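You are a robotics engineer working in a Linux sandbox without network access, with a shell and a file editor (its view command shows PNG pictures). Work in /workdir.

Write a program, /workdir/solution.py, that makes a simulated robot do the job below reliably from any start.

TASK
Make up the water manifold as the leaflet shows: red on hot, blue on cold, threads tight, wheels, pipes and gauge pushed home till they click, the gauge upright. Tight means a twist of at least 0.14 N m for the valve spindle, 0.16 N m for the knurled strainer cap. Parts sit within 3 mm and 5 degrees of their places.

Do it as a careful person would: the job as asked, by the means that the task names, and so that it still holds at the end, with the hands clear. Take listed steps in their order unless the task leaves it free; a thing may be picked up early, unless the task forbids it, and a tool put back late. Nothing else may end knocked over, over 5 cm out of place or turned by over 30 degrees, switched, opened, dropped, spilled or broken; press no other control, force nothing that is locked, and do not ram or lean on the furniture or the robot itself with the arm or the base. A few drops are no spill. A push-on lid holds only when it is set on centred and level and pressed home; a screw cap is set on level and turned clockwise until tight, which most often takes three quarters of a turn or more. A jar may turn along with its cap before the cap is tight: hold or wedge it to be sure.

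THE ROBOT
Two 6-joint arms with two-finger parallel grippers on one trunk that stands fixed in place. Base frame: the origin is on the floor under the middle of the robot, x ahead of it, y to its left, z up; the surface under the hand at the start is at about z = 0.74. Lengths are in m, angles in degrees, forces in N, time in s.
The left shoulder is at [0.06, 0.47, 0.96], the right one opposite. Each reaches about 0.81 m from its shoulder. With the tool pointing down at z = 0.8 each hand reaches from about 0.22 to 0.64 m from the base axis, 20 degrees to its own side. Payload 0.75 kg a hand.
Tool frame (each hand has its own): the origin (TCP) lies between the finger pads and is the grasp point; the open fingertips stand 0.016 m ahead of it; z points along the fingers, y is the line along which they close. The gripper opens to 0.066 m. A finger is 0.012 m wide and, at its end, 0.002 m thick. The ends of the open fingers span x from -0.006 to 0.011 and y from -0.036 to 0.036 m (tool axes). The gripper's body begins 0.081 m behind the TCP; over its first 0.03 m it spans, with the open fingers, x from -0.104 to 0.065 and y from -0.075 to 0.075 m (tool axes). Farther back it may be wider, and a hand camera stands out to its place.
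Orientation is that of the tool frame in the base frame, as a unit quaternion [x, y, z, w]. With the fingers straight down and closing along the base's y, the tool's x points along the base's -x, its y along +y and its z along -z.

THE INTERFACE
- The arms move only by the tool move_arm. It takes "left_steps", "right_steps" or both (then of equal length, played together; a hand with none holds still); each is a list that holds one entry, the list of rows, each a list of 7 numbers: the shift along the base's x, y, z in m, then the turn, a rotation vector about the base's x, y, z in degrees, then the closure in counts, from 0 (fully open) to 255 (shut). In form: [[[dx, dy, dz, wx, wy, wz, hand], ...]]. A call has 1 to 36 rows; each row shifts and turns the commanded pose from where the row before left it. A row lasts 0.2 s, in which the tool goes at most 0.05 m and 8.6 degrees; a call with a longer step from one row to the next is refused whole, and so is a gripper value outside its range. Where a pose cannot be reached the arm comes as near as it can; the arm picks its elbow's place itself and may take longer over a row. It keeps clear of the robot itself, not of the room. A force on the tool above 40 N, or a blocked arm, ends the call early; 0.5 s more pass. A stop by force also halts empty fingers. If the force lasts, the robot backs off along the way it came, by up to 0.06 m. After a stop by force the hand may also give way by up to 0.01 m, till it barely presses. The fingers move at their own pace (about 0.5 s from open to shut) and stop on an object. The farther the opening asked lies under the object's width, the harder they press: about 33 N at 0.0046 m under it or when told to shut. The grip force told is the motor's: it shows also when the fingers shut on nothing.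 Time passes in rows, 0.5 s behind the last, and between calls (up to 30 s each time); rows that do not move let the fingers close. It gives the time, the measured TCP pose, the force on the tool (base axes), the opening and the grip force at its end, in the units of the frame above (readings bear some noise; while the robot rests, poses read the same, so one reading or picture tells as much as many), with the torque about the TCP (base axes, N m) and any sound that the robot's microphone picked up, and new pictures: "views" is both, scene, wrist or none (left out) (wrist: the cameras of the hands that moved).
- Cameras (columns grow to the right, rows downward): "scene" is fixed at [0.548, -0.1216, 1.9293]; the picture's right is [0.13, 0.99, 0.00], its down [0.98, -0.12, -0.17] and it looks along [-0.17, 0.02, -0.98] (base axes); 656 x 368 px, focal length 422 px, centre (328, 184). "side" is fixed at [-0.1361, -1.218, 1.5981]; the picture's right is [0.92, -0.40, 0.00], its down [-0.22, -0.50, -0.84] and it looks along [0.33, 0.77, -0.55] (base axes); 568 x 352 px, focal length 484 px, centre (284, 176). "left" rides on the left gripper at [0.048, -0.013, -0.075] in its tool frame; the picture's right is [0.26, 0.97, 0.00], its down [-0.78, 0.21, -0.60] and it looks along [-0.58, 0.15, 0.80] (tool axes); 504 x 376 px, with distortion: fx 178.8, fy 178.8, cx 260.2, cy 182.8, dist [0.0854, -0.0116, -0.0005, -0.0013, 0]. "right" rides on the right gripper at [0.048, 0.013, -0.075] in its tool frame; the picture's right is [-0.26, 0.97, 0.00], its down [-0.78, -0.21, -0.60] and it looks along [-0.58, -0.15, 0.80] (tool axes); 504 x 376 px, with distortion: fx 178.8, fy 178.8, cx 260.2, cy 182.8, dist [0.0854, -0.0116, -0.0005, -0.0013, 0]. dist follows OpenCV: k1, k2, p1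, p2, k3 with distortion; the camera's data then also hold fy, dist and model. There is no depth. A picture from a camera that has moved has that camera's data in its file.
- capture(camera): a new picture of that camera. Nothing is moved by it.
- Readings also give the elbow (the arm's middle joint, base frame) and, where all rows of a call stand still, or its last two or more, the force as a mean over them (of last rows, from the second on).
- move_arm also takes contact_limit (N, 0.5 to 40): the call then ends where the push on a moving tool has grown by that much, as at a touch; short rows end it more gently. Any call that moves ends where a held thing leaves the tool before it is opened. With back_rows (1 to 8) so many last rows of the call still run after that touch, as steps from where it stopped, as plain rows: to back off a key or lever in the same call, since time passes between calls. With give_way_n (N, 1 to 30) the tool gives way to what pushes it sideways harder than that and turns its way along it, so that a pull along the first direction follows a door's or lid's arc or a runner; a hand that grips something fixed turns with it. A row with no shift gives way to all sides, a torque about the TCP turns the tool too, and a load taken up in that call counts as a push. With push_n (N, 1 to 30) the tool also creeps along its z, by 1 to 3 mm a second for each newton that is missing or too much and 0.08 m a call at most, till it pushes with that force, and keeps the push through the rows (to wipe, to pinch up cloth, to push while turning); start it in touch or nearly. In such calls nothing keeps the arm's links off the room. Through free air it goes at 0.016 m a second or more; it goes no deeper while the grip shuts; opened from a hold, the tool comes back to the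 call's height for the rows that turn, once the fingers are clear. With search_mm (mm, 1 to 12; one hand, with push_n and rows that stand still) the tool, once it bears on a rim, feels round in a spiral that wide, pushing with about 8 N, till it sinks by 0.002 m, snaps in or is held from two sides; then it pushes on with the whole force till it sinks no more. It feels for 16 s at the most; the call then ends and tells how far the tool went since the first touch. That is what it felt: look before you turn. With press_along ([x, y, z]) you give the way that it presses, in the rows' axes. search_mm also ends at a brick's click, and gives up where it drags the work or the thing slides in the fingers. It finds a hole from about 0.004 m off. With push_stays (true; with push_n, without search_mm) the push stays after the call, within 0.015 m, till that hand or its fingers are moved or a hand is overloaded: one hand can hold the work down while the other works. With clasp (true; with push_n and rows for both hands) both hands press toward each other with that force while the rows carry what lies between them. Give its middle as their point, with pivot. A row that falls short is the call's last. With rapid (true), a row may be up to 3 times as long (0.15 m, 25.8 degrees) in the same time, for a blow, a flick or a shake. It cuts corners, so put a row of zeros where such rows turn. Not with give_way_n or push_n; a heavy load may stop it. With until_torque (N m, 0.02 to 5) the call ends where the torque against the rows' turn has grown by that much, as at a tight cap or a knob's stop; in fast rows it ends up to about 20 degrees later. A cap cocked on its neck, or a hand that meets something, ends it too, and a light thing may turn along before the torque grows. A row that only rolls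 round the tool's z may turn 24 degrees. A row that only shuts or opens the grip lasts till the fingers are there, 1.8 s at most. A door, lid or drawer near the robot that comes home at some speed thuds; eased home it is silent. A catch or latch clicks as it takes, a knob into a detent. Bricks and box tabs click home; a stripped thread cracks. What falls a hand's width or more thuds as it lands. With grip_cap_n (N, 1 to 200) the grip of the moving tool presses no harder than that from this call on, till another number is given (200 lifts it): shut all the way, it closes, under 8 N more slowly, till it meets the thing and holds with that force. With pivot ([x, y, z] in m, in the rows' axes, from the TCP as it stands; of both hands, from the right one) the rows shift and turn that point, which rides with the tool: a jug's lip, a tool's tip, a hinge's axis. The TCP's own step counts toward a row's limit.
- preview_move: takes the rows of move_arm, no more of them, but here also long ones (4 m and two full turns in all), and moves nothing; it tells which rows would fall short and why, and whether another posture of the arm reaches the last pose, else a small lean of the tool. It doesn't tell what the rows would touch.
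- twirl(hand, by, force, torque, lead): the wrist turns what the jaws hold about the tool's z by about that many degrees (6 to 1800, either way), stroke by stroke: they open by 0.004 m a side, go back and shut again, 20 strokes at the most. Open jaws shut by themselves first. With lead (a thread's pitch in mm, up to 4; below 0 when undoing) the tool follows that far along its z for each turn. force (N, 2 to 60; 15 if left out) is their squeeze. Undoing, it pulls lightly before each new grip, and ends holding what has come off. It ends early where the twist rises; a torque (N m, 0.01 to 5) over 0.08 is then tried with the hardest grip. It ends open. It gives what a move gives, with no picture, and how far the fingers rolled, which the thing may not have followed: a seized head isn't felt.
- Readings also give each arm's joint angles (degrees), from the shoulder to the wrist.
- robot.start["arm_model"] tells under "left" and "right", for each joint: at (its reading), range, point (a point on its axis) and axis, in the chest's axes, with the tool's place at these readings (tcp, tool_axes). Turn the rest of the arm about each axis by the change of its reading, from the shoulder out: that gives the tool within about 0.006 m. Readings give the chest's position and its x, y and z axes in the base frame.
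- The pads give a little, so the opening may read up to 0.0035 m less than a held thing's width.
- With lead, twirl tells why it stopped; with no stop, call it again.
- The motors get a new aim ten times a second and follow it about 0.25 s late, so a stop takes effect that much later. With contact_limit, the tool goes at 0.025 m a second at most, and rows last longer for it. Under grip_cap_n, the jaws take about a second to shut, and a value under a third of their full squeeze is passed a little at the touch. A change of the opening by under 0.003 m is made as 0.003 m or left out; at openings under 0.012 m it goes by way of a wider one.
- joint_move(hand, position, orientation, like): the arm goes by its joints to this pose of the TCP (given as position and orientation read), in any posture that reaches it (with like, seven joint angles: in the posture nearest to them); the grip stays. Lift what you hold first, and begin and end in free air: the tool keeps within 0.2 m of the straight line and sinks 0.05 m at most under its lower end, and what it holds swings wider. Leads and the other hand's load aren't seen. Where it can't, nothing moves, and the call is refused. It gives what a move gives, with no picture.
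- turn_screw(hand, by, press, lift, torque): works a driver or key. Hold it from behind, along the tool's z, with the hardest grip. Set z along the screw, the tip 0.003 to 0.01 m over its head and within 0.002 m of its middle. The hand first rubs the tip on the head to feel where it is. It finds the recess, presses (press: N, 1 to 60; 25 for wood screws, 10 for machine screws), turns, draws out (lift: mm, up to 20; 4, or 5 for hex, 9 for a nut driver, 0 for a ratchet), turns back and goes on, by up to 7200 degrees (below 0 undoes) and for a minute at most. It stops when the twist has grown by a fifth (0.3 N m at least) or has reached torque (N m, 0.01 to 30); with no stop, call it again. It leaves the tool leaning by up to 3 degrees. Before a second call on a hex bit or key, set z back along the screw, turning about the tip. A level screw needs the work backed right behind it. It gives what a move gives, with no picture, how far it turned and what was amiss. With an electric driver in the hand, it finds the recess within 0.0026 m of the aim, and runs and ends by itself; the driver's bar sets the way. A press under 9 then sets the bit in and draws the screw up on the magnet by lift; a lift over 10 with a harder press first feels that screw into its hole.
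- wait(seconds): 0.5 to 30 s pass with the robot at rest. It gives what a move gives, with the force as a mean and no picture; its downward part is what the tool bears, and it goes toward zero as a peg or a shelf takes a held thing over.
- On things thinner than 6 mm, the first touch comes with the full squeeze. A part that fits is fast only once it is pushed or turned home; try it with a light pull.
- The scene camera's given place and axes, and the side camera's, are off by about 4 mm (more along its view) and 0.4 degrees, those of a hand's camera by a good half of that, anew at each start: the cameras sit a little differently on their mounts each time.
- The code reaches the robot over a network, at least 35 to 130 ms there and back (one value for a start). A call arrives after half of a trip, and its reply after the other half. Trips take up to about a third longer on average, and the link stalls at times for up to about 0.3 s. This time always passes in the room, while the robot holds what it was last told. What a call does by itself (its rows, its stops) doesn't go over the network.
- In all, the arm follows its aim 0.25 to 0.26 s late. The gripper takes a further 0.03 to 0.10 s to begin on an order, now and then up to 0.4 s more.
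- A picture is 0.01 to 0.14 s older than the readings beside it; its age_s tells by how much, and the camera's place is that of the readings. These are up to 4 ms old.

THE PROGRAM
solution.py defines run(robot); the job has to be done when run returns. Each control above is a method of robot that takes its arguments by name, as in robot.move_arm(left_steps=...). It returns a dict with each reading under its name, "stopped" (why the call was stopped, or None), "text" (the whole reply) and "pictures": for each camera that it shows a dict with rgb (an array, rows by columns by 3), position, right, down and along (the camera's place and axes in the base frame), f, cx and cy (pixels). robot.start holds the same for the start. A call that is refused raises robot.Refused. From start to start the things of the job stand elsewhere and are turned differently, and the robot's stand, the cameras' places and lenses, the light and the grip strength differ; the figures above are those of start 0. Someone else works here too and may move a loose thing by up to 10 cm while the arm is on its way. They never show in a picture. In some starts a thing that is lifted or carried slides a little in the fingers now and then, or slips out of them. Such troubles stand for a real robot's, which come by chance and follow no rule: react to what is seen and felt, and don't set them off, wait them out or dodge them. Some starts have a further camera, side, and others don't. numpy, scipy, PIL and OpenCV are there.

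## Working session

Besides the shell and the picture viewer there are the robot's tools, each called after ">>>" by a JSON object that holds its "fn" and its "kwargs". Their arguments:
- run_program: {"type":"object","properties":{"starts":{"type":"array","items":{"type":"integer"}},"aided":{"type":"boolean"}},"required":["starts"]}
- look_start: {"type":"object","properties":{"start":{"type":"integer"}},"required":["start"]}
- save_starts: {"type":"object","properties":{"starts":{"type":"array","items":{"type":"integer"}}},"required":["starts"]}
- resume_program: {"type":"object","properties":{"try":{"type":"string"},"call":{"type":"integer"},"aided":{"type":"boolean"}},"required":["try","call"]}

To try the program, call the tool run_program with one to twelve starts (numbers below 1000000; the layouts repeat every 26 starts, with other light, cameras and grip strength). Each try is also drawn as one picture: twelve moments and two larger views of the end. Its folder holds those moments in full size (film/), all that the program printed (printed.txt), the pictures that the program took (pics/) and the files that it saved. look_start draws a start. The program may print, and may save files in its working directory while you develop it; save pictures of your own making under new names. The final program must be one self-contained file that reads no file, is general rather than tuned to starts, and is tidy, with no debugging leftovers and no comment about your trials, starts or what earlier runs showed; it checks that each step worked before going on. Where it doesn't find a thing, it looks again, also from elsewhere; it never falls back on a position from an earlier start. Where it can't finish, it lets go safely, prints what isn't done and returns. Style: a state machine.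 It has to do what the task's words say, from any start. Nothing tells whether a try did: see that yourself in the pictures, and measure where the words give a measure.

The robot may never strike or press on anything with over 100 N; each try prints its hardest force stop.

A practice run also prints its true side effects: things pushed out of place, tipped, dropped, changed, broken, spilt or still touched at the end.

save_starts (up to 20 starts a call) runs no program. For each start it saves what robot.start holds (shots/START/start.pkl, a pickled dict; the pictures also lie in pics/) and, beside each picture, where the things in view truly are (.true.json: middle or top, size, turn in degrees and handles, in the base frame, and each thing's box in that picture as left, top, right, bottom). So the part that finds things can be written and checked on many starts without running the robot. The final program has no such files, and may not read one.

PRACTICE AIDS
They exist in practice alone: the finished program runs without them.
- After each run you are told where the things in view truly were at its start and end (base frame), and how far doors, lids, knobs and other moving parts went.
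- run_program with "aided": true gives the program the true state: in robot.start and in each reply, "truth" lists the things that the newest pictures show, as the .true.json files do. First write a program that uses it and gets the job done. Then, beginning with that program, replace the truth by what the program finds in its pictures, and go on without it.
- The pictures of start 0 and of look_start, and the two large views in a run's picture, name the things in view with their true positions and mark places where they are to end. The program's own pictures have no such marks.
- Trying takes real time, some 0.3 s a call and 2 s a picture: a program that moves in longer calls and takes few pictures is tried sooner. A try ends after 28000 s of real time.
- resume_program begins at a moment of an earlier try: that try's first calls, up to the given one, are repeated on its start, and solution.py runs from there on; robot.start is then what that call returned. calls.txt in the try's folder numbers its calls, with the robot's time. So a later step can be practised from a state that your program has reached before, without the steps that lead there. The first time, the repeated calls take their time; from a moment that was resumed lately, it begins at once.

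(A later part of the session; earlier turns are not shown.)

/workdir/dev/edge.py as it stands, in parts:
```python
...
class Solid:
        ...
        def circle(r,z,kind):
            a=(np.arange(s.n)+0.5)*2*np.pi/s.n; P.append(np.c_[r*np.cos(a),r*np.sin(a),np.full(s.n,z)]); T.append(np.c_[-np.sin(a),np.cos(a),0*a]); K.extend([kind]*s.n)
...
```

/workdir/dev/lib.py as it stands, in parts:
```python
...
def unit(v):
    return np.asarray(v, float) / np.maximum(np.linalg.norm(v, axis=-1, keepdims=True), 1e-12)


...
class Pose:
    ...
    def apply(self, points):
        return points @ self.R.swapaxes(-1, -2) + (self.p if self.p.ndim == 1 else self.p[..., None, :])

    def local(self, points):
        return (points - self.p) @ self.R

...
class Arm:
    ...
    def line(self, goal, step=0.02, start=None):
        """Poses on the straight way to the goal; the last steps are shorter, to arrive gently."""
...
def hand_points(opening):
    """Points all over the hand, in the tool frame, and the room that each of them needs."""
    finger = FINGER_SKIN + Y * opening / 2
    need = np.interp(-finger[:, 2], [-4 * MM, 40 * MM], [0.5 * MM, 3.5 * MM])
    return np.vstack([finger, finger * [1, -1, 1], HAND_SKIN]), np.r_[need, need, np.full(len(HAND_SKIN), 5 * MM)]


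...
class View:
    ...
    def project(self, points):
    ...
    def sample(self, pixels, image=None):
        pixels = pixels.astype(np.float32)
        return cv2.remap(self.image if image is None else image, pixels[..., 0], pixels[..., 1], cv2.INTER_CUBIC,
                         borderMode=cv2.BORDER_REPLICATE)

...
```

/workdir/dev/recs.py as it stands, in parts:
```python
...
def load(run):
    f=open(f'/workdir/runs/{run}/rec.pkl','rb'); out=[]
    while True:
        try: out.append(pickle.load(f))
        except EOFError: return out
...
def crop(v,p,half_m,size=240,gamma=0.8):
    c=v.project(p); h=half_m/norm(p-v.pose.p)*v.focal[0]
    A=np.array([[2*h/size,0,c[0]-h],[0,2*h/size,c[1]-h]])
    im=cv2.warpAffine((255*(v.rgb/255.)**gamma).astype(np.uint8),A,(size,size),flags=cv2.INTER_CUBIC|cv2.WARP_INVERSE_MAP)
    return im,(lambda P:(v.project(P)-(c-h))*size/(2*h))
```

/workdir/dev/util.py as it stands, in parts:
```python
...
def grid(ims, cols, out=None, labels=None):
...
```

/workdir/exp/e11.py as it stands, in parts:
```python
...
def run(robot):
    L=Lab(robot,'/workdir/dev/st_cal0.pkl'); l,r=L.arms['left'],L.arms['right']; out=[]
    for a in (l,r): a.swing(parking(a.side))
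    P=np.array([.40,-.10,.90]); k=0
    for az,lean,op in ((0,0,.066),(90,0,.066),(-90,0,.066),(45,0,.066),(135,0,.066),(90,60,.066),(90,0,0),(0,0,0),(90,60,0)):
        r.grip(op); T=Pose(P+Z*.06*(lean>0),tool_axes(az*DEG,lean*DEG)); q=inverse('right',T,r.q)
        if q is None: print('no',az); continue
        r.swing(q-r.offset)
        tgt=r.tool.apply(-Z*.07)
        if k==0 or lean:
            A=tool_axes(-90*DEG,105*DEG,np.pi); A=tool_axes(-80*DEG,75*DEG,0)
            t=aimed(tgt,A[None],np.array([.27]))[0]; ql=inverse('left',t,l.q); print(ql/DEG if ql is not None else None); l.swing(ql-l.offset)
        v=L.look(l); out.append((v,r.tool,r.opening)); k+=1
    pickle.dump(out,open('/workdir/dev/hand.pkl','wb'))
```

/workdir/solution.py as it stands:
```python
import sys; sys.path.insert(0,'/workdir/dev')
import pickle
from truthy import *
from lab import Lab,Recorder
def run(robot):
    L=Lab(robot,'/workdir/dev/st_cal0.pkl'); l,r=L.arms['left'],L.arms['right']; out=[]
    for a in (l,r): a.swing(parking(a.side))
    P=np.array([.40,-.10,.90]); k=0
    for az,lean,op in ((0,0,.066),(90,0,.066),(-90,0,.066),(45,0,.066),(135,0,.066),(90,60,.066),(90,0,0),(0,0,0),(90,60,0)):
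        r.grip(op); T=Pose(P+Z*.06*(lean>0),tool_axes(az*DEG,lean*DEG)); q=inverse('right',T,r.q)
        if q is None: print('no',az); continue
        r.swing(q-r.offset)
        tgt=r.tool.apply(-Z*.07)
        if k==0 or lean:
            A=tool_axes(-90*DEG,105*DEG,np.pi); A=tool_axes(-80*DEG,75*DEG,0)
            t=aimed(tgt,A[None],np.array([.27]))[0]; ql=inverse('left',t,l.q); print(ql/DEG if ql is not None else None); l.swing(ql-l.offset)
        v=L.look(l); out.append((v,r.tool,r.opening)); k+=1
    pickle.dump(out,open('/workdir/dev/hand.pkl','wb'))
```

```bash
cd /workdir/dev; cat > thand.py <<'E'
from recs import *
D=pickle.load(open('hand.pkl','rb')); ims=[]
for v,T,op in D:
    im,pr=crop(v,T.apply(-Z*.07),0.135,440,0.5)
    if len(sys.argv)>1:
        for u in pr(T.apply(hand_points(op)[0])): cv2.circle(im,tuple(np.round(u*8).astype(int).tolist()),5,(0,255,0),-1,cv2.LINE_AA,3)
    cv2.putText(im,str((unit(T.local(v.pose.p)+Z*.07)).round(2)),(2,14),0,.45,(255,255,0)); ims.append(im)
grid(ims,3,'/workdir/v/a.png')
E
sed -i '1i import sys' thand.py; python thand.py
```

```text
(no output)
```

View /workdir/v/a.png

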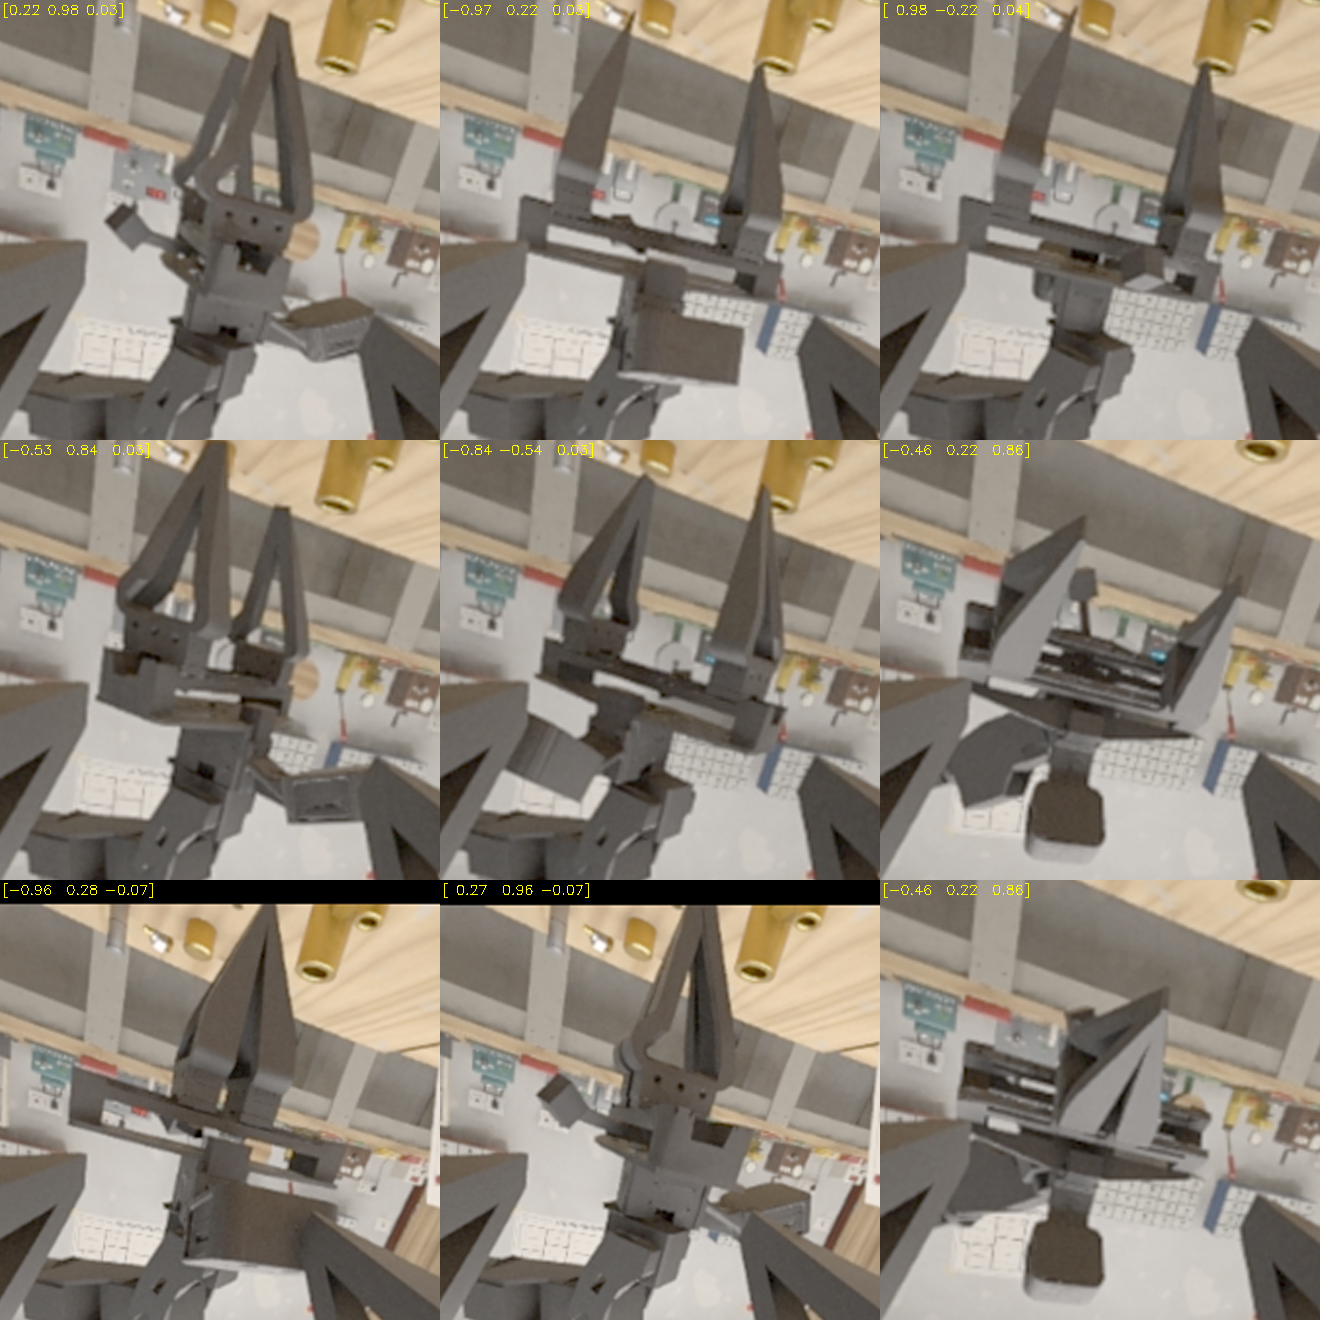

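```bash
cd /workdir/dev; cat > thand2.py <<'E'
from recs import *
D=pickle.load(open('hand.pkl','rb')); ims=[]
def rect(k,axis,off):
    v,T,op=D[k]; a=np.arange(-125,95,0.5); z=np.arange(-200,25,0.5); g=np.zeros((len(z),len(a),3)); g[...,2]=z[:,None]; g[...,axis]=a; g[...,1-axis]=off
    im=np.clip(v.sample(v.project(T.apply(g*MM))),0,255); im=(255*np.clip(im/170,0,1)**.7).astype(np.uint8)
    for t in range(-120,95,20): cv2.line(im,((t+125)*2,0),((t+125)*2,450),(0,200,0) if t else (255,0,0),1); cv2.putText(im,str(t),((t+125)*2+1,446),0,.33,(0,0,255))
    for t in range(-180,25,20): cv2.line(im,(0,(t+200)*2),(440,(t+200)*2),(0,200,0),1); cv2.putText(im,str(t),(0,(t+200)*2-2),0,.33,(0,0,255))
    cv2.putText(im,'view%d %s, plane at %d'%(k,'xy'[axis],off),(100,14),0,.5,(255,0,0)); return im
grid([rect(0,0,0),rect(7,0,13),rect(7,0,75),rect(2,1,0),rect(2,1,55),rect(1,1,-95)],3,'/workdir/v/a.png')
E
python thand2.py
```

```text
(no output)
```

View /workdir/v/a.png

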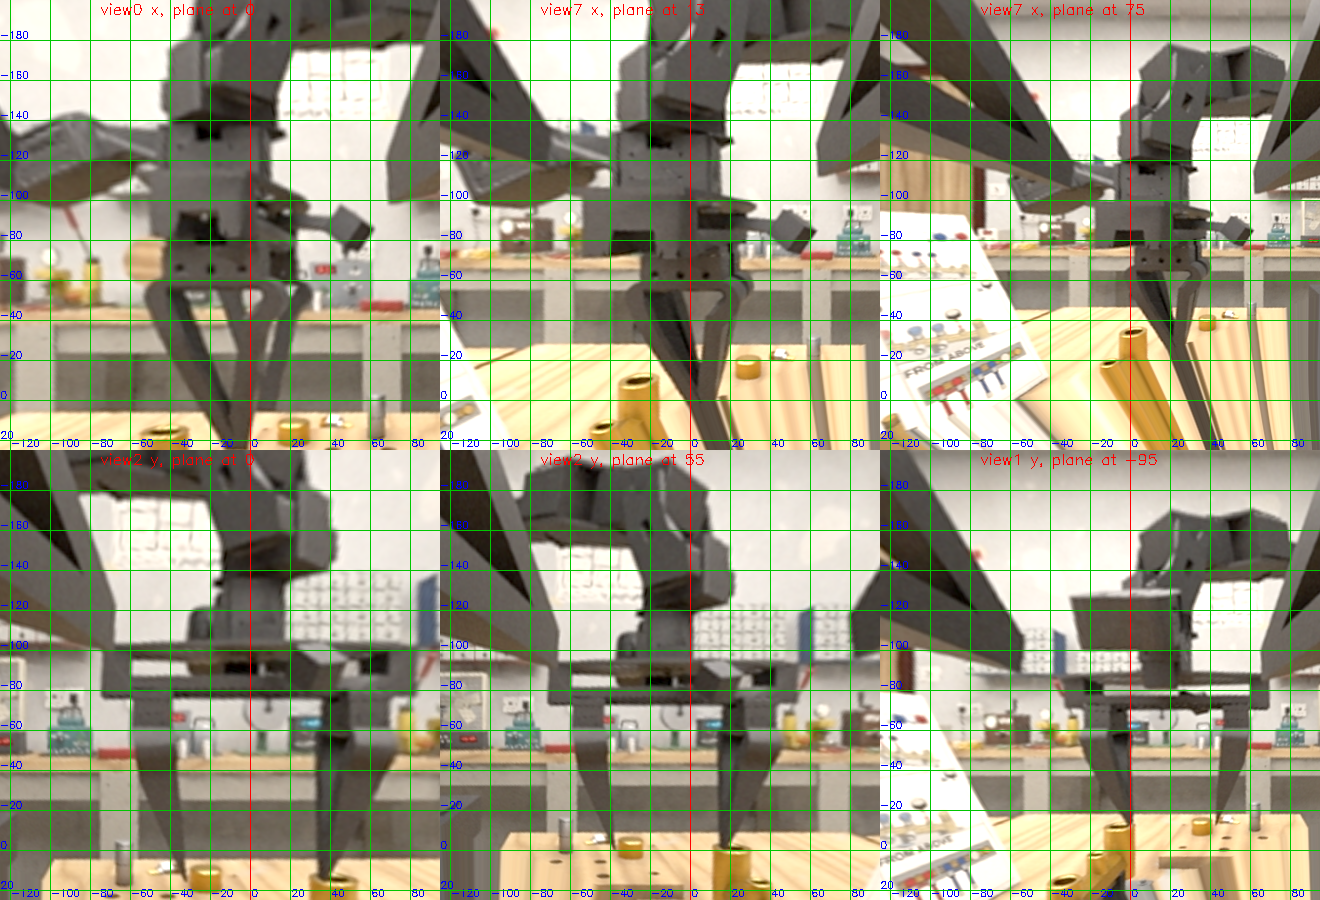

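```bash
cd /workdir; ls; wc -l src/*; cat build.sh; cat src/m0_head.py src/m1_kin.py src/m2_arm.py
```

```text
__pycache__
build.sh
dev
exp
pics
runs
shots
solution.py
src
start0
v
    8 src/m0_head.py
  170 src/m1_kin.py
  153 src/m2_arm.py
  186 src/m3_shape.py
  288 src/m4_vision.py
  144 src/m5_parts.py
  172 src/m6_find.py
  323 src/m7_plan.py
 1444 total
#!/bin/bash
# usage: build.sh [experiment file]   (with one, solution.py is the experiment and imports dev/lib.py)
cd /workdir
out=dev/lib.py; : > $out
first=1
for f in src/m[0-9]*.py; do [ $first = 1 ] || printf '\n\n' >> $out; cat $f >> $out; first=0; done
if [ -n "$1" ]; then { echo "import sys; sys.path.insert(0,'/workdir/dev')"; cat "$1"; } > solution.py; else cp $out solution.py; fi
python -m py_compile $out solution.py
"""Makes up the water manifold: spindles, wheels, strainer, cap, gauge and pipes, in the leaflet's order."""

import cv2
import numpy as np
from scipy import ndimage
from scipy.optimize import least_squares, minimize
from scipy.spatial import ConvexHull
from scipy.spatial.transform import Rotation
# ---------------------------------------------------------------- geometry and kinematics

MM = 0.001
DEG = np.pi / 180
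X, Y, Z = np.eye(3)
SIDES = ('left', 'right')
READING_SIGN = {'left': np.array([-1., 1, 1, -1, 1, -1]), 'right': np.ones(6)}
SHOULDER = {'left': np.array([0.06, 0.47, 0.96]), 'right': np.array([0.06, -0.47, 0.96])}
JOINT_MIN = np.radians([-175, -104, 2, -175, -105, -175])
JOINT_MAX = np.radians([175, 70, 178, 175, 126, 175])
UPPER_ARM = np.array([0.05955, 0, 0.3])
FOREARM = 0.3
HAND = 0.1997
MAX_OPENING = 0.066


def rot(axis, angle):
    """Rotation matrices about a coordinate axis, one for each angle."""
    i, j = (axis + 1) % 3, (axis + 2) % 3
    m = np.zeros(np.shape(angle) + (3, 3))
    m[..., axis, axis] = 1
    m[..., i, i] = m[..., j, j] = np.cos(angle)
    m[..., j, i] = np.sin(angle)
    m[..., i, j] = -m[..., j, i]
    return m


def rot_x(angle):
    return rot(0, angle)


def rot_y(angle):
    return rot(1, angle)


def rot_z(angle):
    return rot(2, angle)


def to_matrix(vector):
    return cv2.Rodrigues(np.asarray(vector, float))[0]


def to_vector(matrix):
    return Rotation.from_matrix(matrix).as_rotvec()


def norm(v):
    return float(np.linalg.norm(v))


def unit(v):
    return np.asarray(v, float) / np.maximum(np.linalg.norm(v, axis=-1, keepdims=True), 1e-12)


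def wrap(a, period=2 * np.pi):
    return (a + period / 2) % period - period / 2


def angle_between(a, b):
    return np.arccos(np.clip((unit(a) * unit(b)).sum(-1), -1, 1))


def heading(v):
    return np.arctan2(v[..., 1], v[..., 0])


def shortest_turn(a, b):
    """The smallest rotation that takes direction a to direction b."""
    axis = np.cross(a, b)
    if norm(axis) < 1e-9:
        axis = np.cross(a, X if abs(unit(a)[0]) < 0.9 else Y)
    return to_matrix(unit(axis) * angle_between(a, b))


def lattice(*ranges):
    return np.stack(np.meshgrid(*ranges, indexing='ij'), -1).reshape(-1, len(ranges))


class Pose:
    """A rigid transform, or an array of them: place p and axes R."""

    def __init__(self, p=(0., 0., 0.), R=np.eye(3)):
        self.p, self.R = np.asarray(p, float), R
        if self.p.shape != R.shape[:-1]:
            shape = np.broadcast_shapes(self.p.shape, R.shape[:-1])
            self.p, self.R = np.broadcast_to(self.p, shape), np.broadcast_to(R, shape + (3,))

    def __matmul__(self, other):
        return Pose(self.p + (self.R @ other.p[..., None])[..., 0], self.R @ other.R)

    def __getitem__(self, index):
        return Pose(self.p[index], self.R[index])

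    def inv(self):
        return Pose(-(self.p[..., None, :] @ self.R)[..., 0, :], self.R.swapaxes(-1, -2))

    def apply(self, points):
        return points @ self.R.swapaxes(-1, -2) + (self.p if self.p.ndim == 1 else self.p[..., None, :])

    def local(self, points):
        return (points - self.p) @ self.R

    def shifted(self, d):
        return Pose(self.p + d, self.R)

    def turned(self, turn, about):
        return Pose(about, turn) @ self.shifted(-about)

    def toward(self, other, t):
        return Pose(self.p + t * (other.p - self.p), to_matrix(t * to_vector(other.R @ self.R.T)) @ self.R)

    @property
    def axis(self):
        return self.R[..., 2]


def stack(poses, axis=0):
    return Pose(np.stack([pose.p for pose in poses], axis), np.stack([pose.R for pose in poses], axis))


def tool_axes(azimuth, lean, roll=0.0):
    """Fingers down, then leaned so that they point toward azimuth; the camera is on the low side."""
    return rot_z(azimuth) @ rot_y(np.pi - lean) @ rot_z(roll)


def chain(side, q):
    """Tool pose, joint axes and a point on each axis."""
    r1 = rot_z(q[..., 0])
    r2 = r1 @ rot_y(q[..., 1])
    r3 = r2 @ rot_y(q[..., 2])
    r4 = r3 @ rot_z(q[..., 3])
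    r5 = r4 @ rot_y(q[..., 4])
    r6 = r5 @ rot_z(q[..., 5])
    elbow = SHOULDER[side] + r2 @ UPPER_ARM
    base, wrist = np.broadcast_to(SHOULDER[side], elbow.shape), elbow + r3[..., 2] * FOREARM
    axes = np.stack([r1[..., 2], r2[..., 1], r3[..., 1], r4[..., 2], r5[..., 1], r6[..., 2]], -2)
    return Pose(wrist + r6[..., 2] * HAND, r6), axes, np.stack([base, base, elbow, wrist, wrist, wrist], -2)


def forward(side, q):
    return chain(side, q)[0]


def jacobian(side, q, point=None):
    tool, axes, points = chain(side, q)
    return np.vstack([np.cross(axes, (tool.p if point is None else point) - points).T, axes.T])


def postures(side, tool):
    """The joint angles that give each tool pose, with the wrist bent one way and the other; NaN where none do."""
    w = tool.p - tool.axis * HAND - SHOULDER[side]
    upper, bend = norm(UPPER_ARM), np.arctan2(UPPER_ARM[0], UPPER_ARM[2])
    c = ((w * w).sum(-1) - upper ** 2 - FOREARM ** 2) / (2 * upper * FOREARM)
    e = np.arccos(np.clip(c, -1, 1))
    q1, q3 = heading(w), e + bend
    q2 = np.arctan2(np.hypot(w[..., 0], w[..., 1]), w[..., 2]) - bend
    q2 = q2 - np.arctan2(FOREARM * np.sin(e), upper + FOREARM * c)
    m = rot_y(-q2 - q3) @ rot_z(-q1) @ tool.R
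    q4, q5, q6 = heading(m[..., 2]), np.arccos(np.clip(m[..., 2, 2], -1, 1)), np.arctan2(m[..., 2, 1], -m[..., 2, 0])
    q = np.stack([np.stack([q1, q2, q3, q4, q5, q6], -1),
                  np.stack([q1, q2, q3, wrap(q4 + np.pi), -q5, wrap(q6 + np.pi)], -1)], -2)
    q[~(((q > JOINT_MIN) & (q < JOINT_MAX)).all(-1) & (np.abs(c) < 1)[..., None])] = np.nan
    return q


def inverse(side, tool, near):
    """The joint angles nearest to `near` that give this tool pose, or None."""
    options = [q for q in postures(side, tool) if not np.isnan(q[0])]
    return min(options, key=lambda q: np.abs(q - near)[3:].sum()) if options else None
# ---------------------------------------------------------------- arm control

STIFFNESS = np.array([180., 185, 360, 40, 110, 30])
ROW_SHIFT = 0.048
ROW_TURN = 8.4 * DEG
MAX_ROWS = 36


class Trouble(Exception):
    """A step did not go as planned; the state machine decides how to go on."""


class Arm:
    """One arm. Its soft joints sag and stick, so each is aimed past its goal by what it is known to trail."""

    def __init__(self, robot, side):
        self.robot, self.side = robot, side
        self.offset = np.zeros(6)
        self.trail = np.zeros((2, 6))
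        self.way = np.zeros(6)
        self.closure = 0
        self.command = None
        self.read(robot.start)

    def read(self, reply):
        """Blends the coarse joint readings with the finer reading of the tool's pose."""
        side = self.side
        q = np.radians(np.delete(np.array(reply[side + '_joint angles'], float), 2)) * READING_SIGN[side]
        tool = forward(side, q)
        turn = Rotation.from_quat(reply[side + '_orientation']).as_matrix() @ tool.R.T
        weight = np.repeat([1 / (0.05 * MM), 1 / (0.04 * DEG)], 3)
        rows = np.vstack([jacobian(side, q) * weight[:, None], np.eye(6) / (0.03 * DEG)])
        miss = np.r_[np.r_[reply[side + '_position'] - tool.p, to_vector(turn)] * weight, np.zeros(6)]
        self.q = q + np.linalg.lstsq(rows, miss, rcond=None)[0]
        self.opening = reply[side + '_opening']
        self.force = np.array(reply.get(side + '_mean force', reply[side + '_ft_force']), float)
        self.torque = np.array(reply[side + '_ft_torque'], float)
        self.reply = reply

    @property
    def tool(self):
        return forward(self.side, self.q + self.offset)

    def solve(self, tool, near=None):
        q = inverse(self.side, tool, self.q if near is None else near)
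        return None if q is None else q - self.offset

    def aim(self, q, way):
        """The command that brings the joints to q when each comes from the given side (-1 to 1)."""
        upper, fore = np.sin(q[1] + 0.2), np.sin(q[1] + q[2])
        tool, axes, _ = chain(self.side, q)
        hand = axes @ np.cross(tool.axis, -Z)
        sag = np.array([0, 1.0 * upper + 0.72 * fore + 0.08 * hand[1], 0.33 * fore + 0.19 * hand[2],
                        0.2 * hand[3], 0.25 * hand[4], 0])
        friction = np.array([0.13, 0.6 * upper + 0.85 * fore + 0.15 * hand[1], 0.4, 0.13, 0.25, 0.17])
        learned = self.trail[0] * (1 - way) / 2 + self.trail[1] * (1 + way) / 2
        return q + (friction * way - sag) * DEG + learned

    def learn(self, goal, gain):
        miss = np.clip(goal - self.q, -0.6 * DEG, 0.6 * DEG) * gain * np.abs(self.way)
        self.trail[0] += miss * np.where(self.way < 0, 1, 0.3)
        self.trail[1] += miss * np.where(self.way > 0, 1, 0.3)
        self.trail = np.clip(self.trail, -1.2 * DEG, 1.2 * DEG)

    def swing(self, q, splits=3):
        """Goes by the joints through free air, in halves if need be; this also makes the command known again."""
        self.way = np.where(np.abs(q - self.q) > 0.5 * DEG, np.sign(q - self.q), 0)
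        command = np.clip(self.aim(q, self.way), JOINT_MIN, JOINT_MAX)
        tool = forward(self.side, command)
        like = np.insert(np.degrees(command * READING_SIGN[self.side]), 2, 0)
        try:
            self.read(self.robot.joint_move(hand=self.side, position=tool.p.tolist(), like=like.tolist(),
                                            orientation=Rotation.from_matrix(tool.R).as_quat().tolist()))
        except self.robot.Refused as why:
            if not splits:
                raise Trouble(f'the {self.side} arm cannot swing there ({why})')
            self.swing((self.q + q) / 2, splits - 1)
            return self.swing(q, splits - 1)
        self.command = command
        self.check_stop()

    def check_stop(self):
        if self.reply['stopped'] or 'out of reach' in self.reply['text']:
            self.command = None
            raise Trouble(f"the {self.side} arm {self.reply['stopped'] or 'fell short'}")

    def play(self, commands, closures=None, **options):
        """Sends joint commands, one a row, as the tool steps that move_arm takes."""
        if self.command is None:
            self.command = self.q.copy()
        closures = closures or [self.closure] * len(commands)
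        rows, last = [], forward(self.side, self.command)
        for command, closure in zip(commands, closures):
            tool = forward(self.side, command)
            shift, turn = tool.p - last.p, to_vector(tool.R @ last.R.T)
            n = max(1, int(np.ceil(max(norm(shift) / ROW_SHIFT, norm(turn) / ROW_TURN))))
            rows += [(np.r_[shift, np.degrees(turn)] / n).tolist() + [int(closure)]] * n
            last = tool
        self.closure = closures[-1]
        self.command = commands[-1]
        for i in range(0, len(rows), MAX_ROWS):
            self.read(self.robot.move_arm(**{self.side + '_steps': [rows[i:i + MAX_ROWS]]}, **options))
            self.check_stop()

    def joints_along(self, path):
        qs = [self.q]
        for tool in path:
            qs.append(self.solve(tool, qs[-1]))
            if qs[-1] is None or np.abs(qs[-1] - qs[-2]).max() > 50 * DEG:
                raise Trouble(f'a pose is out of the reach of the {self.side} arm')
        return qs[1:]

    def commands_along(self, qs):
        commands, turning = [], self.q.copy()
        for q in qs:
            moved = np.abs(q - turning) > 0.04 * DEG
            self.way = np.where(moved, np.sign(q - turning), self.way if commands else 0)
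            turning = np.where(moved, q, turning)
            commands.append(self.aim(q, self.way))
        return commands

    def follow(self, path, gain=0.5, **options):
        qs = self.joints_along(path)
        self.play(self.commands_along(qs), **options)
        self.learn(qs[-1], gain)

    def line(self, goal, step=0.02, start=None):
        """Poses on the straight way to the goal; the last steps are shorter, to arrive gently."""
        start = start or self.tool
        size = max(norm(goal.p - start.p) / step, norm(to_vector(goal.R @ start.R.T)) / (7 * DEG))
        n = max(1, int(np.ceil(size)))
        ts = np.arange(1, n + 1) / n
        if size > 0.5:
            ts = np.r_[ts[:-1], 1 - 0.25 / n, 1]
        return [start.toward(goal, t) for t in ts]

    def go(self, goal, step=0.02, **options):
        self.follow(self.line(goal, step), **options)

    def miss(self, goal):
        tool = self.tool
        return norm(goal.p - tool.p), norm(to_vector(goal.R @ tool.R.T))

    def settle(self, goal, within=0.6 * MM, tries=4):
        for _ in range(tries):
            shift, turn = self.miss(goal)
            if shift < within and turn < 1 * DEG:
                return
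            self.follow([goal], gain=0.9)

    def grip(self, opening, **options):
        closure = int(round(255 * (1 - np.clip(opening / MAX_OPENING, 0, 1))))
        self.play([self.command if self.command is not None else self.q], [closure], **options)
```

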